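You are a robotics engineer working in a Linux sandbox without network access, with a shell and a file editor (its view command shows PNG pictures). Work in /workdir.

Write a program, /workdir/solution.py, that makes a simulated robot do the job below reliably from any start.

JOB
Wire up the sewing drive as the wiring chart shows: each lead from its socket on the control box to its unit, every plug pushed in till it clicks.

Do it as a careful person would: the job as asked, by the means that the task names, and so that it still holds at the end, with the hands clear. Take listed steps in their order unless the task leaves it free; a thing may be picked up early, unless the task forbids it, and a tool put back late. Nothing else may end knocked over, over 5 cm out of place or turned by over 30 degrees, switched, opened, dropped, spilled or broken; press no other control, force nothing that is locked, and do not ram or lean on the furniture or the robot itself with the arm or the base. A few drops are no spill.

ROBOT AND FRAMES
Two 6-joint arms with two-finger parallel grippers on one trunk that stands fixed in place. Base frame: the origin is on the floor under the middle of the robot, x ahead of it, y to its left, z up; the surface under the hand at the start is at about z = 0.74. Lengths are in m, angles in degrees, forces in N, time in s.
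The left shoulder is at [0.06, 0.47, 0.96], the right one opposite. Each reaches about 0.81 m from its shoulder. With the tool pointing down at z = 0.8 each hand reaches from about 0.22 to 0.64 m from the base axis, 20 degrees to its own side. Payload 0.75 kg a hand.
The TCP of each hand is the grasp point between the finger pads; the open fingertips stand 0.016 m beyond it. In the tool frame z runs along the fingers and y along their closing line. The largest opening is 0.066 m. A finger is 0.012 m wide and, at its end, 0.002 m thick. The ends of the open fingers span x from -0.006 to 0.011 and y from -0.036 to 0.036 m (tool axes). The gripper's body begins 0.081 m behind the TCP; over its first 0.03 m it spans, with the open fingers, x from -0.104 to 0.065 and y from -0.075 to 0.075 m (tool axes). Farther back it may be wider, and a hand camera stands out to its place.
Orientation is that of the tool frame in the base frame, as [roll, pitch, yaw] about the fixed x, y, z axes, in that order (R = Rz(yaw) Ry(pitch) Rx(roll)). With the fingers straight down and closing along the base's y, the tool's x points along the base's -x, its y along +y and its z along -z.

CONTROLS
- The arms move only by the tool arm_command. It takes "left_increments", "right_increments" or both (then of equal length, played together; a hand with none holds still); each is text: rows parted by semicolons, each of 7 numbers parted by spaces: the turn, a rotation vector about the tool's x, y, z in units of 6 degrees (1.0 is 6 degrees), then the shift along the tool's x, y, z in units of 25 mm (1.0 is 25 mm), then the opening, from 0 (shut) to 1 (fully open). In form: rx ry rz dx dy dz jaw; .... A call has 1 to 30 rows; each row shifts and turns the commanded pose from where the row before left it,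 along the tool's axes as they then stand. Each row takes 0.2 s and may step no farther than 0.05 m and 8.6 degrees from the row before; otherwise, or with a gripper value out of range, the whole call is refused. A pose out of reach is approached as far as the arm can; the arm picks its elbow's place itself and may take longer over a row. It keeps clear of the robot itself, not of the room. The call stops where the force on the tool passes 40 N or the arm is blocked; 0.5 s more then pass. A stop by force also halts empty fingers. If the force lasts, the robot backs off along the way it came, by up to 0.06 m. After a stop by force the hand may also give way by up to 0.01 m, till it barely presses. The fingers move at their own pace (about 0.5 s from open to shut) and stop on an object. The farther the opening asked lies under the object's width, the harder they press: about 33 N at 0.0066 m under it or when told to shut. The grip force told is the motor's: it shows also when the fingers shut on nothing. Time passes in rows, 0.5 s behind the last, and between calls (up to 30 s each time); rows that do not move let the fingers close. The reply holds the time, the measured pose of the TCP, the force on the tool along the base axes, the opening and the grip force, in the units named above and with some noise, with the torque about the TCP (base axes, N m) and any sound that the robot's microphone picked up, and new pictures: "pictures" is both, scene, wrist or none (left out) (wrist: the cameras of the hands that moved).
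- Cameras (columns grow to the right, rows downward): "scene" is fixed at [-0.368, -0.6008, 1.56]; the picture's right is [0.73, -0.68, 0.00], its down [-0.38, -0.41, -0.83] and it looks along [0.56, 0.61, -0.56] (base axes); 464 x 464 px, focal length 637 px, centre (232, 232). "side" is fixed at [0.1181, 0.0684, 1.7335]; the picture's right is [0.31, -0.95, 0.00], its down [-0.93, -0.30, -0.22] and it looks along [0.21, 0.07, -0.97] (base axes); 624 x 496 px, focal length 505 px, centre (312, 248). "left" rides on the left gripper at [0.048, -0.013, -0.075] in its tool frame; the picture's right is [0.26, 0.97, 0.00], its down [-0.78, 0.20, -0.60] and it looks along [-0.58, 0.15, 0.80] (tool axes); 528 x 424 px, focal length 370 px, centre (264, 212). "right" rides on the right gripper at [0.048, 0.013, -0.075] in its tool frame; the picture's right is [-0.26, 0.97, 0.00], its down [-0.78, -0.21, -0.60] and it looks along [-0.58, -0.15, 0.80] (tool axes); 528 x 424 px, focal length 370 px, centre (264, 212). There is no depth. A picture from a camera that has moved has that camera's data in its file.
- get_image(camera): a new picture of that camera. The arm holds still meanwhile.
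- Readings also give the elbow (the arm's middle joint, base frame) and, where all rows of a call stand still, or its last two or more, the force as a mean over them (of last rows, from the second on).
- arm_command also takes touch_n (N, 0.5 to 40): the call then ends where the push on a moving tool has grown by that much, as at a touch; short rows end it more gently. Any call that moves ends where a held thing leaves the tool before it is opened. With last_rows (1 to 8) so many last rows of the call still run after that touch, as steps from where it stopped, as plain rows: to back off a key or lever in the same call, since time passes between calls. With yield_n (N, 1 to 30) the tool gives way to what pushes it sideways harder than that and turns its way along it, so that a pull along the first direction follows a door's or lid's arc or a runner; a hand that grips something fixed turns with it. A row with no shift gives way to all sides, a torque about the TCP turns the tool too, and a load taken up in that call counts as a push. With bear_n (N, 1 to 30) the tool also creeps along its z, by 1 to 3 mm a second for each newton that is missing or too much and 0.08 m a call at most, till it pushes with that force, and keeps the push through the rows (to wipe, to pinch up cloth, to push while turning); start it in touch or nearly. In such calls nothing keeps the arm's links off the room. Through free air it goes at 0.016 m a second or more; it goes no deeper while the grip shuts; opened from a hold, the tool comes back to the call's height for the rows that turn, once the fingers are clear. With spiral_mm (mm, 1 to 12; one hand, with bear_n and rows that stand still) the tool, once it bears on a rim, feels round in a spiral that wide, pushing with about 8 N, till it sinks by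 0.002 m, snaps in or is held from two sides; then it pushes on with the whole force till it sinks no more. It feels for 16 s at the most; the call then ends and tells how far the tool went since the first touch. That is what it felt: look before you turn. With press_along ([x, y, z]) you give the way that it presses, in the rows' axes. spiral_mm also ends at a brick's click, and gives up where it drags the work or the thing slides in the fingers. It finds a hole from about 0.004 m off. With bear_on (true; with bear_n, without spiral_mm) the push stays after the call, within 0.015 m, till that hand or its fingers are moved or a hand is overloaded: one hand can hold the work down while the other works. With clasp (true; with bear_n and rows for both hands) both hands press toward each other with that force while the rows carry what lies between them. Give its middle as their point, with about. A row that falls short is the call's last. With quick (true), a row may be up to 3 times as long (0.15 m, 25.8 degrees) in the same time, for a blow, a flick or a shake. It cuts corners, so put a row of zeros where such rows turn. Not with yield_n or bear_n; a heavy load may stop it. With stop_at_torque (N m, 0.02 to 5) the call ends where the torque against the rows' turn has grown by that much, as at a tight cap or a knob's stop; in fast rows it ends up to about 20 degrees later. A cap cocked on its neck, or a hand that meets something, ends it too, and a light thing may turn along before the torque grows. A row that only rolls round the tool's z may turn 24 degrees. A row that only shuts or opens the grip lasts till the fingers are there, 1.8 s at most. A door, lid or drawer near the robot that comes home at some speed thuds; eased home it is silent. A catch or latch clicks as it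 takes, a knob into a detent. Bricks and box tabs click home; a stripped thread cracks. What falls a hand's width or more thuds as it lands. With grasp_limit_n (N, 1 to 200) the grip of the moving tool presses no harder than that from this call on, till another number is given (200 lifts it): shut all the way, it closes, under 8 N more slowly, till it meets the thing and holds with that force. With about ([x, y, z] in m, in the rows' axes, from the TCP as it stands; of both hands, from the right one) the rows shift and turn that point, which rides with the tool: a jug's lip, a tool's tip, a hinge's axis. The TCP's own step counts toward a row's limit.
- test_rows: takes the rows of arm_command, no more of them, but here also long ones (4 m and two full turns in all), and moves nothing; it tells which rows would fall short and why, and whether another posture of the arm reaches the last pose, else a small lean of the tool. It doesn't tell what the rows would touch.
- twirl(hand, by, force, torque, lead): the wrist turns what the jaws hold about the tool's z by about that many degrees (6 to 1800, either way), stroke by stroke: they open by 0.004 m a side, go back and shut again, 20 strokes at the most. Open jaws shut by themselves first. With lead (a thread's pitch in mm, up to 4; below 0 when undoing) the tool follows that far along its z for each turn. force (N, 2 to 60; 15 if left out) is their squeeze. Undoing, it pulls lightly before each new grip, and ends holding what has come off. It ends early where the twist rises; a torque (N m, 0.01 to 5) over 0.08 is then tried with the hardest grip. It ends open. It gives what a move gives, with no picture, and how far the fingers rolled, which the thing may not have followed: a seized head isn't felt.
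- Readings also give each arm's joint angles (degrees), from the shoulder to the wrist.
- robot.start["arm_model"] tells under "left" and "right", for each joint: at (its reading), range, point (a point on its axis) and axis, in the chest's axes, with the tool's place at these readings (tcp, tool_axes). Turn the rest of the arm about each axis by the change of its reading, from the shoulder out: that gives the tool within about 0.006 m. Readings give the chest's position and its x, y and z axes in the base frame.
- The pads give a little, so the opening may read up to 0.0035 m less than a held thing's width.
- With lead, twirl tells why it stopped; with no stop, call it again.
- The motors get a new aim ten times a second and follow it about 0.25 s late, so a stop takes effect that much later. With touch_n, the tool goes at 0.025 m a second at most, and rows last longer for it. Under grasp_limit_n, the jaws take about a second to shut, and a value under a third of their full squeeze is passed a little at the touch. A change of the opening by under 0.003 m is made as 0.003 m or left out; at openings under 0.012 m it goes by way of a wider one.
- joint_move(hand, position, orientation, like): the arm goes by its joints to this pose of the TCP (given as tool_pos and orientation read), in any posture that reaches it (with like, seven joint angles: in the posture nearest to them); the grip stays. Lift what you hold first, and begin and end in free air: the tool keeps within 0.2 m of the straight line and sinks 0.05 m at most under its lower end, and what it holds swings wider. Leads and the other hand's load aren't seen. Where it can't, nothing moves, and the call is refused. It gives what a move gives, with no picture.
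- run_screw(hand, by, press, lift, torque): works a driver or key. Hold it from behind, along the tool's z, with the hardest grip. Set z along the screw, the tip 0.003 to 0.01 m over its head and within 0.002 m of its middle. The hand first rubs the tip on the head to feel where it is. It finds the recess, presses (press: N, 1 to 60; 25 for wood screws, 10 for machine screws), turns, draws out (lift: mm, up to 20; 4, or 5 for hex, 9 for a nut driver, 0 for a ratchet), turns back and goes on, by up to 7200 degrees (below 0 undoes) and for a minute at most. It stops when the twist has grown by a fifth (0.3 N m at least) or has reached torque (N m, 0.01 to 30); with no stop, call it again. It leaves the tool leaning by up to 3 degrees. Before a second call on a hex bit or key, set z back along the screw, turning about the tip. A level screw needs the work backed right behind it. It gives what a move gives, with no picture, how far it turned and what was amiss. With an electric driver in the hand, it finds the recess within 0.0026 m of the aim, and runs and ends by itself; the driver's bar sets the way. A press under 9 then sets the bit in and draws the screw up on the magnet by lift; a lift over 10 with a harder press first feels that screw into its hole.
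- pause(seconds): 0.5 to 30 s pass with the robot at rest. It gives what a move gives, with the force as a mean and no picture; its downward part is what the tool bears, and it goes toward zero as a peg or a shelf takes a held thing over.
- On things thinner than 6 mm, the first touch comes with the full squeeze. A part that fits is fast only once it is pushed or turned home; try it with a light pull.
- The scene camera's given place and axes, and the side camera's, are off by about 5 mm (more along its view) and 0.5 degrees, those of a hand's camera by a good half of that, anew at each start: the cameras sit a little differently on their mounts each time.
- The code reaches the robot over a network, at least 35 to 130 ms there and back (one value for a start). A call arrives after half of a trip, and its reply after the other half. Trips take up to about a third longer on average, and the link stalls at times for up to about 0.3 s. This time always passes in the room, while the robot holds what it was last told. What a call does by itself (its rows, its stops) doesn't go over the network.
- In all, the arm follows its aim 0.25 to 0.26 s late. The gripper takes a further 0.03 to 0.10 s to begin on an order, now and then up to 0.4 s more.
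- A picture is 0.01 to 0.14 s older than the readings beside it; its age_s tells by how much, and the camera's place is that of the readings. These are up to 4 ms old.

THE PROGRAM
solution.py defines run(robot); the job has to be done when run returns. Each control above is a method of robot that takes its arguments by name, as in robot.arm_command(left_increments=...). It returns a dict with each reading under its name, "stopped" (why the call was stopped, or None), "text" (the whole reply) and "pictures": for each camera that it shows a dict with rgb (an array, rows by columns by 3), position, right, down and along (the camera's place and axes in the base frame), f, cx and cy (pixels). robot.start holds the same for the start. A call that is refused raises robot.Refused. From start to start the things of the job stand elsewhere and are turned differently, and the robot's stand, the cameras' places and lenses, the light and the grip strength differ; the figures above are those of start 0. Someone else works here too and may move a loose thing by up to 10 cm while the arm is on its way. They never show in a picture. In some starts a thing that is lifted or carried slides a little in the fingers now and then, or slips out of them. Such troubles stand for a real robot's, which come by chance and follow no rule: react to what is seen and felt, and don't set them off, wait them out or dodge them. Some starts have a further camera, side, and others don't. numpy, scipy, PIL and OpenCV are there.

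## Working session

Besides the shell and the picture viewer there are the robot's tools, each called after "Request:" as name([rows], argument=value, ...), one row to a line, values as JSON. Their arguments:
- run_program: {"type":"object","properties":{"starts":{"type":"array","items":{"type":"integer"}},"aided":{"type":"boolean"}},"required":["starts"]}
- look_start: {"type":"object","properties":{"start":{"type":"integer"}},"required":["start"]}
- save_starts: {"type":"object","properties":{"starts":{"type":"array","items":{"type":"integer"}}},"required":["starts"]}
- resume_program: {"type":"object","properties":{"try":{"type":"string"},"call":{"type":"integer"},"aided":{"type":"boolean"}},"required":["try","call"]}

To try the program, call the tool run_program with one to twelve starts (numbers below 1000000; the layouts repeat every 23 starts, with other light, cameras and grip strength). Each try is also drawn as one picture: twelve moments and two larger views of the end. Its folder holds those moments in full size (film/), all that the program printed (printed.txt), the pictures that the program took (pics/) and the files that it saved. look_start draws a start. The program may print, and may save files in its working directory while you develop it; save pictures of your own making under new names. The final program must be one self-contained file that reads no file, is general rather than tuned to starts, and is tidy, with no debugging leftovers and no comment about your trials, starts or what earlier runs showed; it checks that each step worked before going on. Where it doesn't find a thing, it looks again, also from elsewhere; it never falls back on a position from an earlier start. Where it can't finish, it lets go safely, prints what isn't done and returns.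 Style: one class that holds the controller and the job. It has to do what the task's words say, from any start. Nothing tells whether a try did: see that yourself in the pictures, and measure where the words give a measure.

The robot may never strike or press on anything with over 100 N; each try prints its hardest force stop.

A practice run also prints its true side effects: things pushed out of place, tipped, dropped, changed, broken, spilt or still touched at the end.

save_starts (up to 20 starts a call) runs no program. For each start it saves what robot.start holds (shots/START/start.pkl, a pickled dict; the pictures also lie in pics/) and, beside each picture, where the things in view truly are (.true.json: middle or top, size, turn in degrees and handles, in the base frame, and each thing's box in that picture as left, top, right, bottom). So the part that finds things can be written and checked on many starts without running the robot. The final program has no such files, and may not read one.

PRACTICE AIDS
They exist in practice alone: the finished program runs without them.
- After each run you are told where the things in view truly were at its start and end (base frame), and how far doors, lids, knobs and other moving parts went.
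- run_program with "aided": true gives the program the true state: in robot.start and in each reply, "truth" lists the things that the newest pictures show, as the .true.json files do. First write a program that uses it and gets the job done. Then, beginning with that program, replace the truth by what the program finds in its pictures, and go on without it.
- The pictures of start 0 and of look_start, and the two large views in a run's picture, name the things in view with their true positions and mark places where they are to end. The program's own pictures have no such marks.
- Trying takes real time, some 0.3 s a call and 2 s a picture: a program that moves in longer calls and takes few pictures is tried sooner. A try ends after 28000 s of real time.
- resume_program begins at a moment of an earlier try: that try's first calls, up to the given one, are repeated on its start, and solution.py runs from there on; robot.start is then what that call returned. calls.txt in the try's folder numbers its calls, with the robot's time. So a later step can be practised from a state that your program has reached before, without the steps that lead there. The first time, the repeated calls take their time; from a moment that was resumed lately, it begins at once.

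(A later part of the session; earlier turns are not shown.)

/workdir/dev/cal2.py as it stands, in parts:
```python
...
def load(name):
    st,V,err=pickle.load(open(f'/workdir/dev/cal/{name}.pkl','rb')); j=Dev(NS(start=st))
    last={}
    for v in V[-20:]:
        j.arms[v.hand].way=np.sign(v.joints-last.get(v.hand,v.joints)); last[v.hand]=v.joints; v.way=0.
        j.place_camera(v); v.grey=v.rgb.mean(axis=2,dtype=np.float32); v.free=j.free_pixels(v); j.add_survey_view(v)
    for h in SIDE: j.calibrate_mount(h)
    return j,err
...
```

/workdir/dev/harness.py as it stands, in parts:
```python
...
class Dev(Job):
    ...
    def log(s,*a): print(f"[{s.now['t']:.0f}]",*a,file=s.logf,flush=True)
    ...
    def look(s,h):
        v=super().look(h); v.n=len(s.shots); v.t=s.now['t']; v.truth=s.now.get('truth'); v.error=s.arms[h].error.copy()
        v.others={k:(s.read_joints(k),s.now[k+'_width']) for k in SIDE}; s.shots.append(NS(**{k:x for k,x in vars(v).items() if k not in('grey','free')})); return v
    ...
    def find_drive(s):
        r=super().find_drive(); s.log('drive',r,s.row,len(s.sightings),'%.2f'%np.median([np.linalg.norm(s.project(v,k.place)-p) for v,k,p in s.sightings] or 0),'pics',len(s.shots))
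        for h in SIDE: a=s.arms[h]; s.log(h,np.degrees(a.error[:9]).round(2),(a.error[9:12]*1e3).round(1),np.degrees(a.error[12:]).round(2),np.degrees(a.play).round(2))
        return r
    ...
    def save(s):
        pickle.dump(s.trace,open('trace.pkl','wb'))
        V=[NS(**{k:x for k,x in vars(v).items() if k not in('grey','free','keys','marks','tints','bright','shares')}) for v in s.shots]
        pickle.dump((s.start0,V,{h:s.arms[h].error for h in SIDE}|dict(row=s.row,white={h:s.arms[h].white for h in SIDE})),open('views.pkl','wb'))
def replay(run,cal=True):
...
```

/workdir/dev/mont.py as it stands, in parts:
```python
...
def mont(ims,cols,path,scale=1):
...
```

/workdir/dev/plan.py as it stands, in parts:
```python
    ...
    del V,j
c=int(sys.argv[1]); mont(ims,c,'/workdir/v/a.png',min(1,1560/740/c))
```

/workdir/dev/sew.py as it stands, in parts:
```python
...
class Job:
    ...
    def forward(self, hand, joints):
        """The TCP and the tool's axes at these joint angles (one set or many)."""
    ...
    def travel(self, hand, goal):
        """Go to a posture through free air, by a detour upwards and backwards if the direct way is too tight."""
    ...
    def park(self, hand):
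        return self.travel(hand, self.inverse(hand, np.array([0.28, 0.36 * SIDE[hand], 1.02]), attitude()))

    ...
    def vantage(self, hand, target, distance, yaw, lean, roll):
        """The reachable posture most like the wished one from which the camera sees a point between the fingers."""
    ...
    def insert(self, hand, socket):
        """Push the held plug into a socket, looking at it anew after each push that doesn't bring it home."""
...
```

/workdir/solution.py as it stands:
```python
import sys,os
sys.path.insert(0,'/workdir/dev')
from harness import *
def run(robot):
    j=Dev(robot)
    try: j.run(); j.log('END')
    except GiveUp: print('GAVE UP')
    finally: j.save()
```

View /workdir/runs/034_start51/film.png

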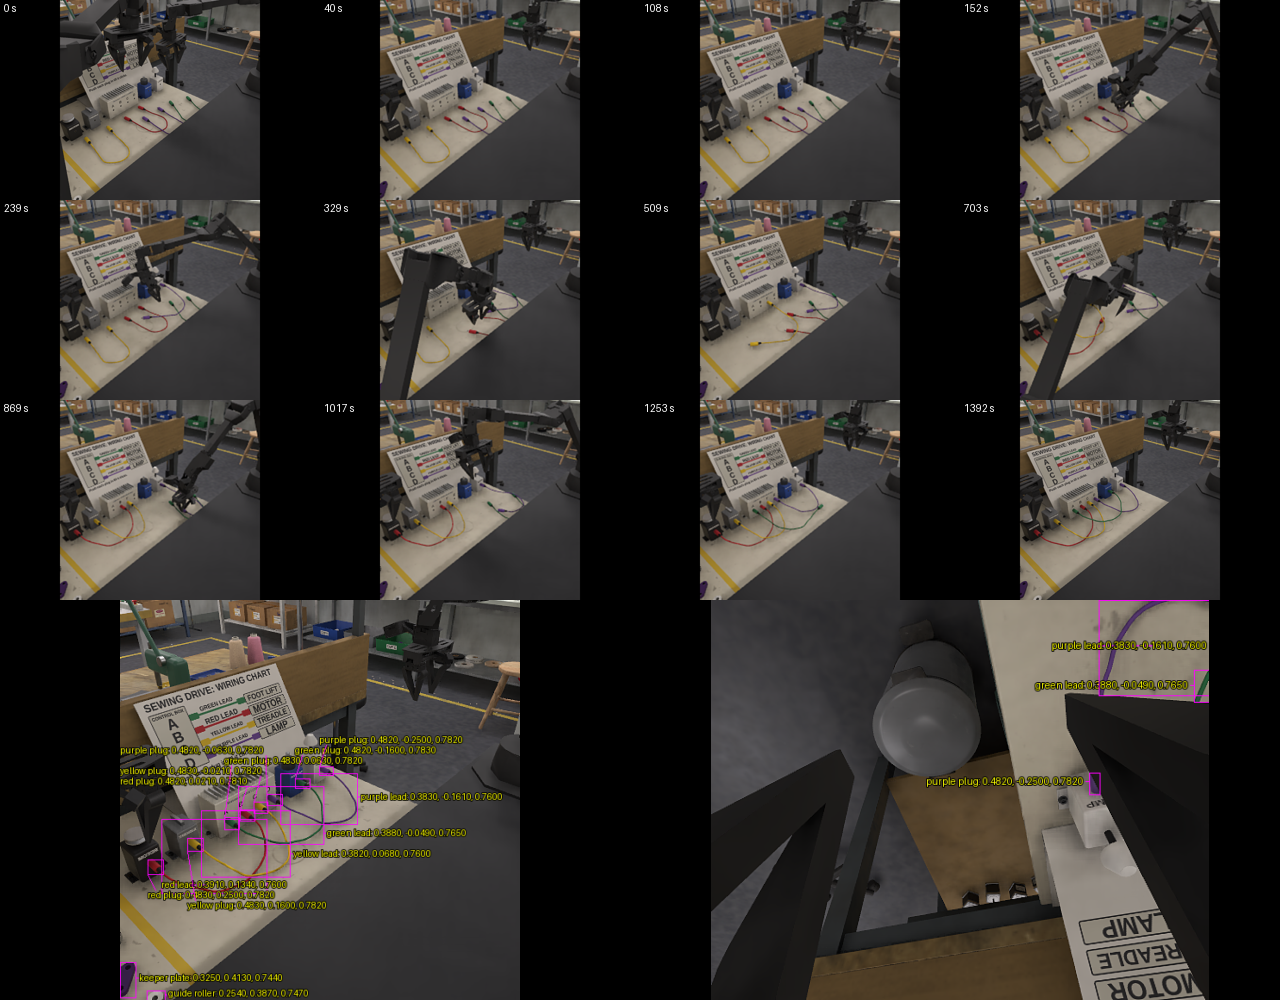

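```bash
cd /workdir/dev
cat mont.py; cat > sv.py <<'EOF'
from harness import *; from mont import *
j,V=replay(sys.argv[1]); mont([v.rgb.copy() for v in V[:21]],6,'/workdir/v/a.png',.5)
EOF
python3 sv.py 034_start51; grep -h -A12 '"wiring chart"' /workdir/shots/*/*.true.json /workdir/shots/*/pics/*scene.true.json 2>/dev/null | head -40
```

```text
import pickle,sys,numpy as np,cv2
def load(s): return pickle.load(open(f'/workdir/shots/{s}/start.pkl','rb'))
def mont(ims,cols,path,scale=1):
    h=max(i.shape[0] for i in ims);w=max(i.shape[1] for i in ims)
    rows=(len(ims)+cols-1)//cols
    M=np.zeros((rows*h,cols*w,3),np.uint8)
    for k,i in enumerate(ims):
        M[k//cols*h:k//cols*h+i.shape[0],k%cols*w:k%cols*w+i.shape[1]]=i
    if scale!=1: M=cv2.resize(M,None,fx=scale,fy=scale,interpolation=cv2.INTER_CUBIC if scale>1 else cv2.INTER_AREA)
    cv2.imwrite(path,M[...,::-1])
{"time_s": 0.0, "things": [{"name": "red lead", "centre": [0.286, 0.145, 0.743], "corners": [[0.352, 0.217, 0.747], [0.23, 0.172, 0.742], [0.252, 0.097, 0.742], [0.381, 0.121, 0.747]], "top_z": 0.747, "box": [194, 257, 265, 309]}, {"name": "red plug", "centre": [0.375, 0.224, 0.747], "size": [0.015, 0.015, 0.052], "yaw": -73.0, "tilt": 90, "foot_top_z": [0.74, 0.755], "box": [222, 245, 236, 258]}, {"name": "red plug", "centre": [0.404, 0.128, 0.747], "size": [0.015, 0.015, 0.052], "yaw": -73.0, "tilt": 90, "foot_top_z": [0.74, 0.755], "box": [263, 259, 277, 273]}, {"name": "yellow lead", "centre": [0.297, 0.316, 0.743], "corners": [[0.358, 0.393, 0.747], [0.244, 0.342, 0.742], [0.259, 0.263, 0.742], [0.394, 0.3, 0.747]], "top_z": 0.747, "box": [146, 223, 213, 270]}, {"name": "yellow plug", "centre": [0.38, 0.402, 0.747], "size": [0.015, 0.015, 0.052], "yaw": -69.0, "tilt": 90, "foot_top_z": [0.74,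 0.755], "box": [172, 212, 185, 224]}, {"name": "yellow plug", "centre": [0.416, 0.309, 0.747], "size": [0.015, 0.015, 0.052], "yaw": -69.0, "tilt": 90, "foot_top_z": [0.74, 0.755], "box": [211, 222, 223, 234]}, {"name": "green lead", "centre": [0.281, -0.197, 0.743], "corners": [[0.324, -0.108, 0.747], [0.224, -0.183, 0.742], [0.255, -0.256, 0.742], [0.379, -0.192, 0.747]], "top_z": 0.747, "box": [323, 343, 392, 416]}, {"name": "green plug", "centre": [0.344, -0.095, 0.747], "size": [0.015, 0.015, 0.052], "yaw": -57.0, "tilt": 90, "foot_top_z": [0.74, 0.755], "box": [330, 324, 340, 344]}, {"name": "green plug", "centre": [0.399, -0.179, 0.747], "size": [0.015, 0.015, 0.052], "yaw": -57.0, "tilt": 90, "foot_top_z": [0.74, 0.755], "box": [386, 332, 395, 354]}, {"name": "purple lead", "centre": [0.341, -0.034, 0.743], "corners": [[0.384, 0.049, 0.747], [0.281, -0.014, 0.742], [0.31, -0.088, 0.742], [0.444, -0.031, 0.747]], "top_z": 0.747, "box": [276, 287, 343, 346]}, {"name": "purple plug", "centre": [0.403, 0.063, 0.747], "size": [0.015, 0.015, 0.052], "yaw": -53.0, "tilt": 90, "foot_top_z": [0.74, 0.755], "box": [288, 272, 297, 289]}, {"name": "purple plug", "centre": [0.463, -0.016, 0.747], "size": [0.015, 0.015, 0.052], "yaw": -53.0, "tilt": 90, "foot_top_z": [0.74, 0.755], "box": [338, 277, 346, 294]}, {"name": "wiring chart", "centre": [0.674, 0.103, 0.873], "size": [0.42, 0.183, 0.265], "yaw": -88.0, "tilt": 0, "foot_top_z": [0.74, 1.005], "box": [273, 84, 464, 276]}, {"name": "keeper nut", "centre": [0.404, 0.477, 0.749], "size": [0.024, 0.023, 0.018], "yaw": -90.0, "tilt": 0, "foot_top_z": [0.74, 0.758], "box": [162, 195, 172, 206]}, {"name": "guide roller", "centre": [0.254, 0.487, 0.747], "size": [0.024, 0.023, 0.014], "yaw": -90.0, "tilt": 0, "foot_top_z": [0.74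, 0.754], "box": [107, 218, 118, 229]}, {"name": "keeper plate", "centre": [0.325, 0.513, 0.744], "size": [0.07, 0.046, 0.008], "yaw": -90.0, "tilt": 0, "foot_top_z": [0.74, 0.748], "box": [123, 200, 147, 215]}]}
--
{"time_s": 0.0, "things": [{"name": "red lead", "centre": [0.26, 0.086, 0.744], "corners": [[0.238, 0.144, 0.742], [0.202, 0.074, 0.746], [0.315, 0.005, 0.747], [0.358, 0.095, 0.747]], "top_z": 0.747, "box": [211, 264, 303, 338]}, {"name": "red plug", "centre": [0.38, 0.085, 0.747], "size": [0.015, 0.015, 0.052], "yaw": -116.0, "tilt": 90, "foot_top_z": [0.74, 0.755], "box": [188, 288, 212, 304]}, {"name": "red plug", "centre": [0.336, -0.005, 0.747], "size": [0.015, 0.015, 0.052], "yaw": -115.0, "tilt": 90, "foot_top_z": [0.739, 0.756], "box": [220, 252, 244, 266]}, {"name": "yellow lead", "centre": [0.329, 0.251, 0.743], "corners": [[0.322, 0.31, 0.742], [0.263, 0.254, 0.742], [0.368, 0.161, 0.747], [0.426, 0.242, 0.747]], "top_z": 0.747, "box": [153, 334, 256, 429]}, {"name": "yellow plug", "centre": [0.446, 0.228, 0.747], "size": [0.015, 0.015, 0.052], "yaw": -126.0, "tilt": 90, "foot_top_z": [0.74, 0.755], "box": [133, 354, 155, 376]}, {"name": "yellow plug", "centre": [0.387, 0.147, 0.747], "size": [0.015, 0.015, 0.052], "yaw": -126.0, "tilt": 90, "foot_top_z": [0.74, 0.755], "box": [179, 316, 201, 336]}, {"name": "green lead", "centre": [0.265, -0.198, 0.743], "corners": [[0.346, -0.144, 0.747], [0.223, -0.158, 0.742], [0.212, -0.237, 0.742], [0.352, -0.244, 0.747]], "top_z": 0.747, "box": [241, 174, 309, 214]}, {"name": "green plug", "centre": [0.37, -0.143, 0.747], "size": [0.015, 0.015, 0.052], "yaw": -87.0, "tilt": 90, "foot_top_z": [0.74, 0.755]}, {"name": "green plug", "centre": [0.375, -0.242, 0.747], "size": [0.015, 0.015, 0.052], "yaw": -87.0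, "tilt": 90, "foot_top_z": [0.74, 0.755]}, {"name": "purple lead", "centre": [0.291, 0.007, 0.743], "corners": [[0.278, 0.065, 0.742], [0.227, -0.003, 0.742], [0.347, -0.074, 0.747], [0.389, 0.017, 0.747]], "top_z": 0.747, "box": [202, 235, 291, 296]}, {"name": "purple plug", "centre": [0.411, 0.007, 0.747], "size": [0.015, 0.015, 0.052], "yaw": -115.0, "tilt": 90, "foot_top_z": [0.74, 0.755], "box": [180, 253, 204, 267]}, {"name": "purple plug", "centre": [0.369, -0.084, 0.747], "size": [0.015, 0.015, 0.052], "yaw": -115.0, "tilt": 90, "foot_top_z": [0.74, 0.755], "box": [216, 225, 230, 232]}, {"name": "wiring chart", "centre": [0.669, 0.05, 0.873], "size": [0.42, 0.183, 0.265], "yaw": -90.0, "tilt": 0, "foot_top_z": [0.74, 1.005], "box": [0, 76, 126, 373]}, {"name": "keeper nut", "centre": [0.404, 0.427, 0.749], "size": [0.024, 0.023, 0.018], "yaw": -90.0, "tilt": 0, "foot_top_z": [0.74, 0.758]}, {"name": "guide roller", "centre": [0.254, 0.437, 0.747], "size": [0.024, 0.023, 0.014], "yaw": -90.0, "tilt": 0, "foot_top_z": [0.74, 0.754]}, {"name": "keeper plate", "centre": [0.325, 0.463, 0.744], "size": [0.07, 0.046, 0.008], "yaw": -90.0, "tilt": 0, "foot_top_z": [0.74, 0.748]}]}
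--
{"time_s": 0.0, "things": [{"name": "red lead", "centre": [0.28, -0.104, 0.744], "corners": [[0.317, -0.008, 0.749], [0.221, -0.097, 0.743], [0.269, -0.163, 0.742], [0.375, -0.094, 0.747]], "top_z": 0.749, "box": [186, 235, 257, 307]}, {"name": "red plug", "centre": [0.334, 0.008, 0.748], "size": [0.015, 0.015, 0.052], "yaw": -48.0, "tilt": 88, "foot_top_z": [0.739, 0.757], "box": [172, 239, 188, 258]}, {"name": "red plug", "centre": [0.393, -0.079, 0.747], "size": [0.015, 0.015, 0.052], "yaw": -51.0, "tilt": 90, "foot_top_z": [0.74, 0.755], "box": [215, 216, 230, 236]}, {"name": "yellow lead", "centre": [0.295, 0.215, 0.743], "corners": [[0.285, 0.273, 0.742], [0.229, 0.214, 0.742], [0.339, 0.127, 0.747], [0.393, 0.212, 0.747]], "top_z": 0.747, "box": [55, 241, 126, 288]}, {"name": "yellow plug", "centre": [0.413, 0.199, 0.747], "size": [0.015, 0.015, 0.052], "yaw": -122.0, "tilt": 90, "foot_top_z": [0.74, 0.755]}, {"name": "yellow plug", "centre": [0.36, 0.115, 0.747], "size": [0.015, 0.015, 0.052], "yaw": -122.0, "tilt": 90, "foot_top_z": [0.74, 0.755], "box": [124, 225, 141, 242]}, {"name": "green lead", "centre": [0.326, -0.393, 0.743], "corners": [[0.37, -0.305, 0.747], [0.27, -0.379, 0.742], [0.3, -0.453, 0.742], [0.424, -0.389, 0.747]], "top_z": 0.747, "box": [325, 226, 394, 299]}, {"name": "green plug", "centre": [0.39, -0.292, 0.747], "size": [0.015, 0.015, 0.052], "yaw": -57.0, "tilt": 90, "foot_top_z": [0.74, 0.755], "box": [314, 226, 327, 247]}, {"name": "green plug", "centre": [0.444, -0.376, 0.747], "size": [0.015, 0.015, 0.052], "yaw": -57.0, "tilt": 90, "foot_top_z": [0.74, 0.755], "box": [353, 206, 367, 227]}, {"name": "purple lead", "centre": [0.312, -0.087, 0.744], "corners": [[0.277, -0.042, 0.742], [0.254, -0.121, 0.745], [0.392, -0.142, 0.748],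 [0.402, -0.035, 0.747]], "top_z": 0.748, "box": [196, 221, 252, 294]}, {"name": "purple plug", "centre": [0.426, -0.035, 0.747], "size": [0.015, 0.015, 0.052], "yaw": -89.0, "tilt": 90, "foot_top_z": [0.74, 0.755], "box": [202, 199, 208, 221]}, {"name": "purple plug", "centre": [0.416, -0.142, 0.748], "size": [0.015, 0.015, 0.052], "yaw": -90.0, "tilt": 89, "foot_top_z": [0.739, 0.756], "box": [248, 208, 256, 230]}, {"name": "guide roller", "centre": [0.254, 0.287, 0.747], "size": [0.024, 0.023, 0.014], "yaw": -90.0, "tilt": 0, "foot_top_z": [0.74, 0.754], "box": [39, 266, 52, 278]}, {"name": "wiring chart", "centre": [0.669, -0.1, 0.873], "size": [0.42, 0.183, 0.265], "yaw": -90.0, "tilt": 0, "foot_top_z": [0.74, 1.005], "box": [142, 15, 356, 158]}, {"name": "keeper nut", "centre": [0.404, 0.277, 0.749], "size": [0.024, 0.023, 0.018], "yaw": -90.0, "tilt": 0, "foot_top_z": [0.74, 0.758], "box": [56, 200, 68, 210]}, {"name": "keeper plate", "centre": [0.325, 0.313, 0.744], "size": [0.07, 0.046, 0.008], "yaw": -90.0, "tilt": 0, "foot_top_z": [0.74, 0.748]}]}
--
{"time_s": 0.0, "things": [{"name": "red lead", "centre": [0.343, 0.11, 0.743], "corners": [[0.421, 0.168, 0.747], [0.293, 0.147, 0.742], [0.3, 0.069, 0.742], [0.432, 0.069, 0.747]], "top_z": 0.747, "box": [208, 217, 284, 272]}, {"name": "red plug", "centre": [0.445, 0.171, 0.747], "size": [0.015, 0.015, 0.052], "yaw": -84.0, "tilt": 90, "foot_top_z": [0.74, 0.755], "box": [261, 209, 284, 220]}, {"name": "red plug", "centre": [0.455, 0.071, 0.747], "size": [0.015, 0.015, 0.052], "yaw": -84.0, "tilt": 90, "foot_top_z": [0.74, 0.755], "box": [283, 242, 308, 254]}, {"name": "yellow lead", "centre": [0.335, 0.285, 0.743], "corners": [[0.298, 0.33, 0.742], [0.278, 0.252, 0.742], [0.417, 0.23, 0.747], [0.422, 0.33, 0.747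]], "top_z": 0.747, "box": [191, 175, 226, 210]}, {"name": "yellow plug", "centre": [0.446, 0.329, 0.747], "size": [0.015, 0.015, 0.052], "yaw": -93.0, "tilt": 90, "foot_top_z": [0.74, 0.755]}, {"name": "yellow plug", "centre": [0.44, 0.229, 0.747], "size": [0.015, 0.015, 0.052], "yaw": -93.0, "tilt": 90, "foot_top_z": [0.74, 0.755], "box": [250, 192, 273, 201]}, {"name": "green lead", "centre": [0.315, -0.126, 0.743], "corners": [[0.308, -0.068, 0.742], [0.25, -0.123, 0.742], [0.354, -0.216, 0.747], [0.413, -0.135, 0.747]], "top_z": 0.747, "box": [216, 324, 317, 397]}, {"name": "green plug", "centre": [0.432, -0.149, 0.747], "size": [0.015, 0.015, 0.052], "yaw": -125.0, "tilt": 90, "foot_top_z": [0.74, 0.755], "box": [316, 340, 348, 354]}, {"name": "green plug", "centre": [0.374, -0.23, 0.747], "size": [0.015, 0.015, 0.052], "yaw": -126.0, "tilt": 90, "foot_top_z": [0.74, 0.755], "box": [301, 394, 336, 410]}, {"name": "purple lead", "centre": [0.273, -0.002, 0.743], "corners": [[0.246, 0.049, 0.742], [0.211, -0.023, 0.742], [0.342, -0.07, 0.747], [0.368, 0.022, 0.747]], "top_z": 0.747, "box": [185, 276, 262, 327]}, {"name": "purple plug", "centre": [0.391, 0.016, 0.747], "size": [0.015, 0.015, 0.052], "yaw": -105.0, "tilt": 90, "foot_top_z": [0.74, 0.755], "box": [259, 273, 287, 281]}, {"name": "purple plug", "centre": [0.365, -0.077, 0.747], "size": [0.015, 0.015, 0.052], "yaw": -106.0, "tilt": 90, "foot_top_z": [0.74, 0.755], "box": [262, 316, 293, 326]}, {"name": "keeper nut", "centre": [0.404, 0.427, 0.749], "size": [0.024, 0.023, 0.018], "yaw": -90.0, "tilt": 0, "foot_top_z": [0.74, 0.758]}, {"name": "guide roller", "centre": [0.254, 0.437, 0.747], "size": [0.024, 0.023, 0.014], "yaw": -90.0, "tilt": 0, "foot_top_z": [0.74, 0.754]}, {"name": "wiring chart", "centre":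 [0.677, 0.085, 0.873], "size": [0.42, 0.183, 0.265], "yaw": -90.0, "tilt": 0, "foot_top_z": [0.74, 1.005], "box": [317, 48, 464, 314]}, {"name": "keeper plate", "centre": [0.325, 0.463, 0.744], "size": [0.07, 0.046, 0.008], "yaw": -90.0, "tilt": 0, "foot_top_z": [0.74, 0.748]}]}
--
{"time_s": 0.0, "things": [{"name": "red lead", "centre": [0.268, 0.039, 0.744], "corners": [[0.233, 0.09, 0.742], [0.213, 0.016, 0.746], [0.338, -0.029, 0.747], [0.361, 0.065, 0.747]], "top_z": 0.747, "box": [62, 262, 155, 311]}, {"name": "red plug", "centre": [0.384, 0.06, 0.747], "size": [0.015, 0.015, 0.052], "yaw": -104.0, "tilt": 90, "foot_top_z": [0.74, 0.755], "box": [147, 255, 176, 266]}, {"name": "red plug", "centre": [0.361, -0.035, 0.747], "size": [0.015, 0.015, 0.052], "yaw": -106.0, "tilt": 90, "foot_top_z": [0.739, 0.756], "box": [155, 290, 186, 301]}, {"name": "yellow lead", "centre": [0.307, 0.15, 0.743], "corners": [[0.367, 0.228, 0.747], [0.254, 0.175, 0.742], [0.271, 0.096, 0.742], [0.405, 0.136, 0.747]], "top_z": 0.747, "box": [72, 219, 156, 272]}, {"name": "yellow plug", "centre": [0.389, 0.237, 0.747], "size": [0.015, 0.015, 0.052], "yaw": -68.0, "tilt": 90, "foot_top_z": [0.74, 0.755], "box": [119, 208, 139, 221]}, {"name": "yellow plug", "centre": [0.427, 0.145, 0.747], "size": [0.015, 0.015, 0.052], "yaw": -68.0, "tilt": 90, "foot_top_z": [0.74, 0.755], "box": [155, 224, 174, 238]}, {"name": "green lead", "centre": [0.313, -0.256, 0.743], "corners": [[0.279, -0.209, 0.742], [0.254, -0.284, 0.742], [0.39, -0.317, 0.747], [0.403, -0.218, 0.747]], "top_z": 0.747, "box": [155, 357, 276, 443]}, {"name": "green plug", "centre": [0.427, -0.222, 0.747], "size": [0.015, 0.015, 0.052], "yaw": -98.0, "tilt": 90, "foot_top_z": [0.74, 0.755], "box": [246, 346, 279, 361]}, {"name":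 "green plug", "centre": [0.413, -0.321, 0.747], "size": [0.015, 0.015, 0.052], "yaw": -98.0, "tilt": 90, "foot_top_z": [0.74, 0.755], "box": [275, 397, 311, 414]}, {"name": "purple lead", "centre": [0.328, -0.025, 0.743], "corners": [[0.32, 0.033, 0.742], [0.262, -0.024, 0.742], [0.369, -0.115, 0.747], [0.426, -0.033, 0.747]], "top_z": 0.747, "box": [108, 278, 203, 325]}, {"name": "purple plug", "centre": [0.445, -0.046, 0.747], "size": [0.015, 0.015, 0.052], "yaw": -125.0, "tilt": 90, "foot_top_z": [0.74, 0.755], "box": [203, 278, 233, 288]}, {"name": "purple plug", "centre": [0.388, -0.128, 0.747], "size": [0.015, 0.015, 0.052], "yaw": -125.0, "tilt": 90, "foot_top_z": [0.74, 0.755], "box": [194, 318, 227, 329]}, {"name": "keeper nut", "centre": [0.404, 0.327, 0.749], "size": [0.024, 0.023, 0.018], "yaw": -90.0, "tilt": 0, "foot_top_z": [0.74, 0.758], "box": [116, 186, 127, 198]}, {"name": "guide roller", "centre": [0.254, 0.337, 0.747], "size": [0.024, 0.023, 0.014], "yaw": -90.0, "tilt": 0, "foot_top_z": [0.74, 0.754], "box": [45, 203, 58, 215]}, {"name": "keeper plate", "centre": [0.325, 0.363, 0.744], "size": [0.07, 0.046, 0.008], "yaw": -90.0, "tilt": 0, "foot_top_z": [0.74, 0.748], "box": [71, 186, 96, 204]}, {"name": "wiring chart", "centre": [0.675, -0.059, 0.873], "size": [0.42, 0.183, 0.265], "yaw": -88.0, "tilt": 0, "foot_top_z": [0.74, 1.005], "box": [237, 75, 464, 333]}]}
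--
{"time_s": 0.0, "things": [{"name": "red lead", "centre": [0.33, -0.071, 0.743], "corners": [[0.395, 0.001, 0.747], [0.273, -0.045, 0.742], [0.297, -0.12, 0.742], [0.425, -0.09, 0.747]], "top_z": 0.747, "box": [203, 261, 293, 320]}, {"name": "red plug", "centre": [0.417, 0.009, 0.747], "size": [0.015, 0.015, 0.052], "yaw": -71.0, "tilt": 90, "foot_top_z": [0.74, 0.755], "box": [266, 251, 290, 263]}, {"name": "red plug", "centre": [0.447, -0.082, 0.747], "size": [0.015, 0.015, 0.052], "yaw": -69.0, "tilt": 90, "foot_top_z": [0.74, 0.755], "box": [292, 284, 316, 298]}, {"name": "yellow lead", "centre": [0.293, 0.195, 0.743], "corners": [[0.344, 0.279, 0.747], [0.237, 0.215, 0.742], [0.262, 0.138, 0.742], [0.391, 0.191, 0.747]], "top_z": 0.747, "box": [178, 179, 251, 224]}, {"name": "yellow plug", "centre": [0.365, 0.291, 0.747], "size": [0.015, 0.015, 0.052], "yaw": -62.0, "tilt": 90, "foot_top_z": [0.74, 0.755], "box": [224, 170, 242, 180]}, {"name": "yellow plug", "centre": [0.412, 0.202, 0.747], "size": [0.015, 0.015, 0.052], "yaw": -62.0, "tilt": 90, "foot_top_z": [0.74, 0.755], "box": [250, 191, 269, 202]}, {"name": "green lead", "centre": [0.342, -0.294, 0.743], "corners": [[0.394, -0.211, 0.747], [0.287, -0.274, 0.742], [0.31, -0.351, 0.742], [0.44, -0.3, 0.747]], "top_z": 0.747, "box": [225, 354, 333, 449]}, {"name": "green plug", "centre": [0.415, -0.2, 0.747], "size": [0.015, 0.015, 0.052], "yaw": -63.0, "tilt": 90, "foot_top_z": [0.74, 0.755], "box": [289, 339, 314, 356]}, {"name": "green plug", "centre": [0.461, -0.289, 0.747], "size": [0.015, 0.015, 0.052], "yaw": -63.0, "tilt": 90, "foot_top_z": [0.74, 0.755], "box": [331, 383, 358, 404]}, {"name": "purple lead", "centre": [0.305, -0.161, 0.747], "corners": [[0.379, -0.107, 0.747], [0.238, -0.158, 0.742],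 [0.255, -0.2, 0.744], [0.365, -0.152, 0.747]], "top_z": 0.752, "box": [189, 305, 270, 361]}, {"name": "purple plug", "centre": [0.393, -0.088, 0.747], "size": [0.015, 0.015, 0.052], "yaw": 144.0, "tilt": 90, "foot_top_z": [0.739, 0.756], "box": [268, 287, 283, 307]}, {"name": "purple plug", "centre": [0.388, -0.158, 0.748], "size": [0.015, 0.015, 0.052], "yaw": 75.0, "tilt": 93, "foot_top_z": [0.738, 0.758], "box": [265, 323, 296, 333]}, {"name": "keeper nut", "centre": [0.404, 0.377, 0.749], "size": [0.024, 0.023, 0.018], "yaw": -90.0, "tilt": 0, "foot_top_z": [0.74, 0.758], "box": [240, 148, 250, 158]}, {"name": "guide roller", "centre": [0.254, 0.387, 0.747], "size": [0.024, 0.023, 0.014], "yaw": -90.0, "tilt": 0, "foot_top_z": [0.74, 0.754], "box": [179, 151, 189, 161]}, {"name": "keeper plate", "centre": [0.325, 0.413, 0.744], "size": [0.07, 0.046, 0.008], "yaw": -90.0, "tilt": 0, "foot_top_z": [0.74, 0.748], "box": [202, 142, 222, 158]}, {"name": "wiring chart", "centre": [0.675, 0.023, 0.873], "size": [0.42, 0.183, 0.265], "yaw": -90.0, "tilt": 0, "foot_top_z": [0.74, 1.005], "box": [333, 73, 464, 332]}]}
< truncated lines 22-35 >
...: [0.416, -0.142, 0.748], "size": [0.015, 0.015, 0.052], "yaw": -90.0, "tilt": 89, "foot_top_z": [0.739, 0.756], "box": [185, 243, 204, 249]}, {"name": "guide roller", "centre": [0.254, 0.287, 0.747], "size": [0.024, 0.023, 0.014], "yaw": -90.0, "tilt": 0, "foot_top_z": [0.74, 0.754], "box": [264, 380, 274, 392]}, {"name": "keeper nut", "centre": [0.404, 0.277, 0.749], "size": [0.024, 0.023, 0.018], "yaw": -90.0, "tilt": 0, "foot_top_z": [0.74, 0.758], "box": [199, 379, 209, 390]}, {"name": "keeper plate", "centre": [0.325, 0.313, 0.744], "size": [0.07, 0.046, 0.008], "yaw": -90.0, "tilt": 0, "foot_top_z": [0.74, 0.748], "box": [229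, 384, 249, 414]}, {"name": "wiring chart", "centre": [0.669, -0.1, 0.873], "size": [0.42, 0.183, 0.265], "yaw": -90.0, "tilt": 0, "foot_top_z": [0.74, 1.005], "box": [46, 138, 138, 333]}]}
--
{"time_s": 0.0, "things": [{"name": "red lead", "centre": [0.336, -0.082, 0.744], "corners": [[0.413, -0.023, 0.747], [0.285, -0.047, 0.743], [0.294, -0.124, 0.746], [0.426, -0.121, 0.747]], "top_z": 0.747, "box": [208, 257, 289, 307]}, {"name": "red plug", "centre": [0.437, -0.02, 0.747], "size": [0.015, 0.015, 0.052], "yaw": -82.0, "tilt": 90, "foot_top_z": [0.739, 0.756], "box": [266, 249, 288, 260]}, {"name": "red plug", "centre": [0.449, -0.119, 0.747], "size": [0.015, 0.015, 0.052], "yaw": -85.0, "tilt": 90, "foot_top_z": [0.74, 0.755], "box": [288, 279, 312, 289]}, {"name": "yellow lead", "centre": [0.293, 0.113, 0.743], "corners": [[0.274, 0.169, 0.742], [0.229, 0.097, 0.742], [0.357, 0.039, 0.747], [0.389, 0.133, 0.747]], "top_z": 0.747, "box": [170, 215, 232, 248]}, {"name": "yellow plug", "centre": [0.411, 0.126, 0.747], "size": [0.015, 0.015, 0.052], "yaw": -109.0, "tilt": 90, "foot_top_z": [0.74, 0.755], "box": [232, 213, 255, 220]}, {"name": "yellow plug", "centre": [0.379, 0.031, 0.747], "size": [0.015, 0.015, 0.052], "yaw": -109.0, "tilt": 90, "foot_top_z": [0.74, 0.755], "box": [232, 241, 255, 248]}, {"name": "green lead", "centre": [0.319, -0.233, 0.743], "corners": [[0.301, -0.177, 0.742], [0.255, -0.242, 0.742], [0.374, -0.314, 0.747], [0.417, -0.224, 0.747]], "top_z": 0.747, "box": [222, 319, 305, 369]}, {"name": "green plug", "centre": [0.438, -0.234, 0.747], "size": [0.015, 0.015, 0.052], "yaw": -115.0, "tilt": 90, "foot_top_z": [0.74, 0.755], "box": [305, 322, 332, 331]}, {"name": "green plug", "centre": [0.395, -0.325, 0.747], "size": [0.015, 0.015, 0.052],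 "yaw": -115.0, "tilt": 90, "foot_top_z": [0.74, 0.755], "box": [302, 364, 332, 374]}, {"name": "purple lead", "centre": [0.338, -0.118, 0.743], "corners": [[0.419, -0.061, 0.747], [0.295, -0.078, 0.742], [0.285, -0.159, 0.742], [0.425, -0.161, 0.747]], "top_z": 0.747, "box": [215, 268, 297, 321]}, {"name": "purple plug", "centre": [0.442, -0.06, 0.747], "size": [0.015, 0.015, 0.052], "yaw": -86.0, "tilt": 90, "foot_top_z": [0.74, 0.755], "box": [275, 261, 298, 271]}, {"name": "purple plug", "centre": [0.449, -0.16, 0.747], "size": [0.015, 0.015, 0.052], "yaw": -85.0, "tilt": 90, "foot_top_z": [0.74, 0.755], "box": [296, 292, 320, 304]}, {"name": "keeper nut", "centre": [0.404, 0.327, 0.749], "size": [0.024, 0.023, 0.018], "yaw": -90.0, "tilt": 0, "foot_top_z": [0.74, 0.758]}, {"name": "guide roller", "centre": [0.254, 0.337, 0.747], "size": [0.024, 0.023, 0.014], "yaw": -90.0, "tilt": 0, "foot_top_z": [0.74, 0.754]}, {"name": "wiring chart", "centre": [0.677, -0.038, 0.873], "size": [0.42, 0.183, 0.265], "yaw": -89.0, "tilt": 0, "foot_top_z": [0.74, 1.005], "box": [311, 84, 464, 316]}, {"name": "keeper plate", "centre": [0.325, 0.363, 0.744], "size": [0.07, 0.046, 0.008], "yaw": -90.0, "tilt": 0, "foot_top_z": [0.74, 0.748]}]}
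--
{"time_s": 0.0, "things": [{"name": "red lead", "centre": [0.343, 0.11, 0.743], "corners": [[0.421, 0.168, 0.747], [0.293, 0.147, 0.742], [0.3, 0.069, 0.742], [0.432, 0.069, 0.747]], "top_z": 0.747, "box": [177, 274, 256, 317]}, {"name": "red plug", "centre": [0.445, 0.171, 0.747], "size": [0.015, 0.015, 0.052], "yaw": -84.0, "tilt": 90, "foot_top_z": [0.74, 0.755], "box": [150, 309, 177, 317]}, {"name": "red plug", "centre": [0.455, 0.071, 0.747], "size": [0.015, 0.015, 0.052], "yaw": -84.0, "tilt": 90, "foot_top_z": [0.74, 0.755], "box": [156, 272, 182, 279]}, {"name": "yellow lead", "centre": [0.335, 0.285, 0.743], "corners": [[0.298, 0.33, 0.742], [0.278, 0.252, 0.742], [0.417, 0.23, 0.747], [0.422, 0.33, 0.747]], "top_z": 0.747, "box": [156, 339, 254, 405]}, {"name": "yellow plug", "centre": [0.446, 0.329, 0.747], "size": [0.015, 0.015, 0.052], "yaw": -93.0, "tilt": 90, "foot_top_z": [0.74, 0.755], "box": [125, 382, 157, 394]}, {"name": "yellow plug", "centre": [0.44, 0.229, 0.747], "size": [0.015, 0.015, 0.052], "yaw": -93.0, "tilt": 90, "foot_top_z": [0.74, 0.755], "box": [144, 333, 173, 343]}, {"name": "green lead", "centre": [0.315, -0.126, 0.743], "corners": [[0.308, -0.068, 0.742], [0.25, -0.123, 0.742], [0.354, -0.216, 0.747], [0.413, -0.135, 0.747]], "top_z": 0.747, "box": [206, 198, 274, 239]}, {"name": "green plug", "centre": [0.432, -0.149, 0.747], "size": [0.015, 0.015, 0.052], "yaw": -125.0, "tilt": 90, "foot_top_z": [0.74, 0.755], "box": [190, 207, 205, 217]}, {"name": "green plug", "centre": [0.374, -0.23, 0.747], "size": [0.015, 0.015, 0.052], "yaw": -126.0, "tilt": 90, "foot_top_z": [0.74, 0.755], "box": [219, 189, 234, 199]}, {"name": "purple lead", "centre": [0.273, -0.002, 0.743], "corners": [[0.246, 0.049, 0.742], [0.211, -0.023, 0.742], [0.342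, -0.07, 0.747], [0.368, 0.022, 0.747]], "top_z": 0.747, "box": [215, 234, 293, 279]}, {"name": "purple plug", "centre": [0.391, 0.016, 0.747], "size": [0.015, 0.015, 0.052], "yaw": -105.0, "tilt": 90, "foot_top_z": [0.74, 0.755], "box": [193, 254, 216, 264]}, {"name": "purple plug", "centre": [0.365, -0.077, 0.747], "size": [0.015, 0.015, 0.052], "yaw": -106.0, "tilt": 90, "foot_top_z": [0.74, 0.755], "box": [211, 228, 232, 237]}, {"name": "keeper nut", "centre": [0.404, 0.427, 0.749], "size": [0.024, 0.023, 0.018], "yaw": -90.0, "tilt": 0, "foot_top_z": [0.74, 0.758], "box": [142, 439, 160, 459]}, {"name": "guide roller", "centre": [0.254, 0.437, 0.747], "size": [0.024, 0.023, 0.014], "yaw": -90.0, "tilt": 0, "foot_top_z": [0.74, 0.754], "box": [248, 458, 264, 464]}, {"name": "wiring chart", "centre": [0.677, 0.085, 0.873], "size": [0.42, 0.183, 0.265], "yaw": -90.0, "tilt": 0, "foot_top_z": [0.74, 1.005], "box": [0, 110, 126, 365]}, {"name": "keeper plate", "centre": [0.325, 0.463, 0.744], "size": [0.07, 0.046, 0.008], "yaw": -90.0, "tilt": 0, "foot_top_z": [0.74, 0.748], "box": [189, 456, 206, 464]}]}
--
{"time_s": 0.0, "things": [{"name": "red lead", "centre": [0.338, -0.029, 0.743], "corners": [[0.414, 0.033, 0.747], [0.286, 0.006, 0.742], [0.297, -0.071, 0.742], [0.429, -0.066, 0.747]], "top_z": 0.747, "box": [223, 277, 325, 338]}, {"name": "red plug", "centre": [0.437, 0.036, 0.747], "size": [0.015, 0.015, 0.052], "yaw": -81.0, "tilt": 90, "foot_top_z": [0.74, 0.755], "box": [190, 311, 223, 323]}, {"name": "red plug", "centre": [0.452, -0.062, 0.747], "size": [0.015, 0.015, 0.052], "yaw": -81.0, "tilt": 90, "foot_top_z": [0.74, 0.755], "box": [208, 270, 238, 281]}, {"name": "yellow lead", "centre": [0.34, 0.192, 0.743], "corners": [[0.305, 0.239, 0.742], [0.282,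 0.162, 0.742], [0.419, 0.134, 0.747], [0.429, 0.233, 0.747]], "top_z": 0.747, "box": [149, 366, 280, 463]}, {"name": "yellow plug", "centre": [0.453, 0.231, 0.747], "size": [0.015, 0.015, 0.052], "yaw": -96.0, "tilt": 90, "foot_top_z": [0.74, 0.755], "box": [117, 403, 151, 423]}, {"name": "yellow plug", "centre": [0.443, 0.131, 0.747], "size": [0.015, 0.015, 0.052], "yaw": -96.0, "tilt": 90, "foot_top_z": [0.74, 0.755], "box": [159, 351, 192, 369]}, {"name": "green lead", "centre": [0.249, -0.194, 0.743], "corners": [[0.23, -0.139, 0.742], [0.186, -0.206, 0.742], [0.308, -0.273, 0.747], [0.347, -0.18, 0.747]], "top_z": 0.747, "box": [305, 225, 401, 284]}, {"name": "green plug", "centre": [0.369, -0.19, 0.747], "size": [0.015, 0.015, 0.052], "yaw": -113.0, "tilt": 90, "foot_top_z": [0.74, 0.755], "box": [283, 236, 306, 251]}, {"name": "green plug", "centre": [0.33, -0.282, 0.747], "size": [0.015, 0.015, 0.052], "yaw": -113.0, "tilt": 90, "foot_top_z": [0.74, 0.755], "box": [318, 213, 340, 228]}, {"name": "purple lead", "centre": [0.266, -0.065, 0.744], "corners": [[0.227, -0.021, 0.747], [0.211, -0.099, 0.742], [0.35, -0.116, 0.747], [0.352, -0.018, 0.747]], "top_z": 0.748, "box": [272, 271, 378, 332]}, {"name": "purple plug", "centre": [0.376, -0.018, 0.747], "size": [0.015, 0.015, 0.052], "yaw": -90.0, "tilt": 90, "foot_top_z": [0.739, 0.756], "box": [241, 298, 273, 312]}, {"name": "purple plug", "centre": [0.373, -0.116, 0.747], "size": [0.015, 0.015, 0.052], "yaw": -91.0, "tilt": 90, "foot_top_z": [0.74, 0.755], "box": [264, 261, 293, 274]}, {"name": "wiring chart", "centre": [0.673, -0.106, 0.873], "size": [0.42, 0.183, 0.265], "yaw": -91.0, "tilt": 0, "foot_top_z": [0.74, 1.005], "box": [0, 51, 208, 321]}, {"name": "guide roller", "centre": [0.254, 0.387, 0.747], "size":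 [0.024, 0.023, 0.014], "yaw": -90.0, "tilt": 0, "foot_top_z": [0.74, 0.754]}, {"name": "keeper nut", "centre": [0.404, 0.377, 0.749], "size": [0.024, 0.023, 0.018], "yaw": -90.0, "tilt": 0, "foot_top_z": [0.74, 0.758]}]}
--
{"time_s": 0.0, "things": [{"name": "red lead", "centre": [0.31, 0.03, 0.743], "corners": [[0.272, 0.079, 0.742], [0.257, 0.003, 0.742], [0.383, -0.035, 0.747], [0.401, 0.063, 0.747]], "top_z": 0.747, "box": [171, 277, 258, 347]}, {"name": "red plug", "centre": [0.425, 0.059, 0.747], "size": [0.015, 0.015, 0.052], "yaw": -100.0, "tilt": 90, "foot_top_z": [0.74, 0.755], "box": [147, 305, 171, 319]}, {"name": "red plug", "centre": [0.407, -0.039, 0.747], "size": [0.015, 0.015, 0.052], "yaw": -100.0, "tilt": 90, "foot_top_z": [0.74, 0.755], "box": [176, 267, 200, 279]}, {"name": "yellow lead", "centre": [0.263, 0.19, 0.743], "corners": [[0.234, 0.241, 0.742], [0.202, 0.166, 0.742], [0.335, 0.123, 0.747], [0.357, 0.221, 0.747]], "top_z": 0.747, "box": [159, 355, 268, 446]}, {"name": "yellow plug", "centre": [0.38, 0.216, 0.747], "size": [0.015, 0.015, 0.052], "yaw": -102.0, "tilt": 90, "foot_top_z": [0.74, 0.755], "box": [133, 390, 161, 408]}, {"name": "yellow plug", "centre": [0.359, 0.118, 0.747], "size": [0.015, 0.015, 0.052], "yaw": -102.0, "tilt": 90, "foot_top_z": [0.74, 0.755], "box": [169, 341, 196, 358]}, {"name": "green lead", "centre": [0.31, -0.166, 0.744], "corners": [[0.264, -0.13, 0.743], [0.247, -0.192, 0.746], [0.374, -0.232, 0.747], [0.412, -0.129, 0.747]], "top_z": 0.747, "box": [202, 212, 270, 260]}, {"name": "green plug", "centre": [0.435, -0.132, 0.747], "size": [0.015, 0.015, 0.052], "yaw": -96.0, "tilt": 90, "foot_top_z": [0.74, 0.755], "box": [179, 231, 203, 242]}, {"name": "green plug", "centre": [0.397, -0.235, 0.747], "size":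 [0.015, 0.015, 0.052], "yaw": -97.0, "tilt": 90, "foot_top_z": [0.739, 0.756], "box": [218, 202, 231, 212]}, {"name": "purple lead", "centre": [0.287, -0.155, 0.743], "corners": [[0.358, -0.087, 0.747], [0.238, -0.124, 0.742], [0.242, -0.205, 0.742], [0.379, -0.18, 0.747]], "top_z": 0.747, "box": [221, 226, 272, 266]}, {"name": "purple plug", "centre": [0.381, -0.082, 0.747], "size": [0.015, 0.015, 0.052], "yaw": -77.0, "tilt": 90, "foot_top_z": [0.74, 0.755], "box": [195, 256, 222, 264]}, {"name": "purple plug", "centre": [0.402, -0.174, 0.747], "size": [0.015, 0.015, 0.052], "yaw": -74.0, "tilt": 90, "foot_top_z": [0.74, 0.755], "box": [200, 222, 220, 229]}, {"name": "guide roller", "centre": [0.254, 0.337, 0.747], "size": [0.024, 0.023, 0.014], "yaw": -90.0, "tilt": 0, "foot_top_z": [0.74, 0.754]}, {"name": "keeper nut", "centre": [0.404, 0.327, 0.749], "size": [0.024, 0.023, 0.018], "yaw": -90.0, "tilt": 0, "foot_top_z": [0.74, 0.758], "box": [89, 454, 107, 464]}, {"name": "keeper plate", "centre": [0.325, 0.363, 0.744], "size": [0.07, 0.046, 0.008], "yaw": -90.0, "tilt": 0, "foot_top_z": [0.74, 0.748]}, {"name": "wiring chart", "centre": [0.673, -0.071, 0.873], "size": [0.42, 0.183, 0.265], "yaw": -90.0, "tilt": 0, "foot_top_z": [0.74, 1.005], "box": [0, 62, 149, 325]}]}
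```

View /workdir/v/a.png

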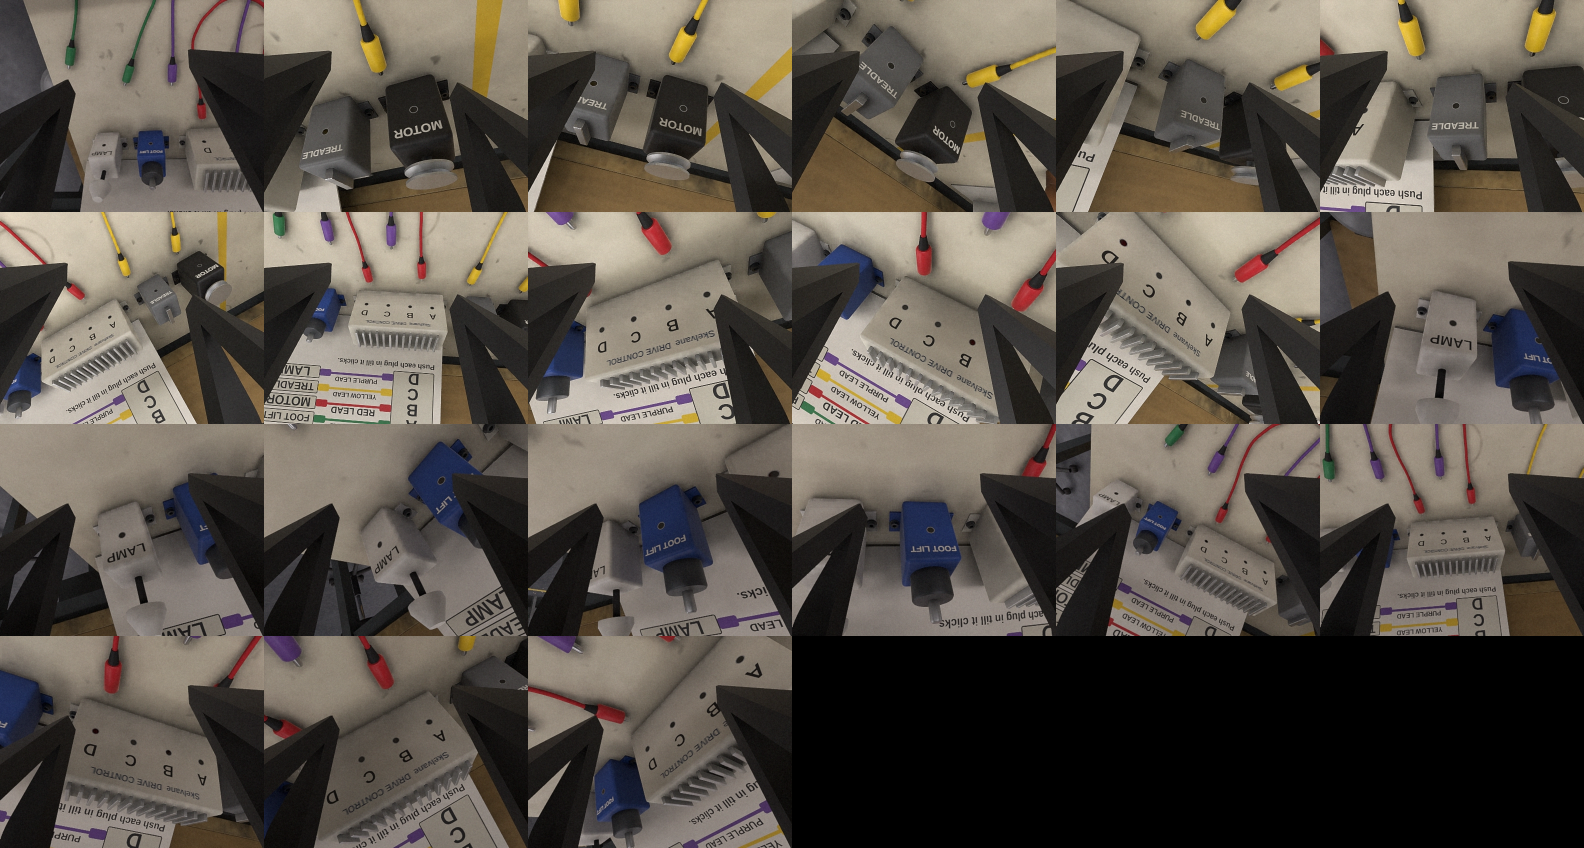

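```bash
cd /workdir/dev; cat > stub_chart.py <<'EOF'
import sys,os
sys.path.insert(0,'/workdir/dev')
from harness import *
def run(robot):
    j=Dev(robot)
    try:
        j.find_drive(); j.shots=[]
        for hand,ys in (('left',(0.2,0.12,0.04,-0.04)),('right',(-0.28,-0.2,-0.12,-0.04,0.04))):
            for y in ys:
                q=j.vantage(hand,np.array([j.row[0]+.173,j.row[1]+y,.89]),.38,0,20,0)
                j.log(hand,y,None if q is None else j.forward(hand,q)[0])
                if q is not None and j.travel(hand,q): j.look(hand)
            j.park(hand)
    finally: j.save()
EOF
cp stub_chart.py ../solution.py
python3 - <<'EOF'
import json,glob
R={}
for f in glob.glob('/workdir/shots/*/pics/*.true.json')+glob.glob('/workdir/shots/*/*.true.json'):
    T=json.load(open(f))['things']; s=f.split('/')[3]
    c=[t for t in T if t['name']=='wiring chart']; k=[t for t in T if t['name']=='keeper plate']
    if c and k: R[int(s)%23]=(round(c[0]['centre'][0]-k[0]['centre'][0]-.175,3),round(c[0]['centre'][1]-k[0]['centre'][1]+.413,3),c[0]['yaw'])
print(R)
EOF
```

```text
{3: (0.172, -0.003, -91.0), 16: (0.177, 0.035, -90.0), 12: (0.169, -0.0, -90.0), 2: (0.175, -0.009, -88.0), 13: (0.169, -0.0, -90.0), 6: (0.173, -0.021, -90.0), 1: (0.175, 0.023, -90.0), 0: (0.174, 0.003, -88.0), 8: (0.175, -0.043, -91.0), 15: (0.177, 0.012, -89.0), 5: (0.173, -0.106, -91.0)}
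```

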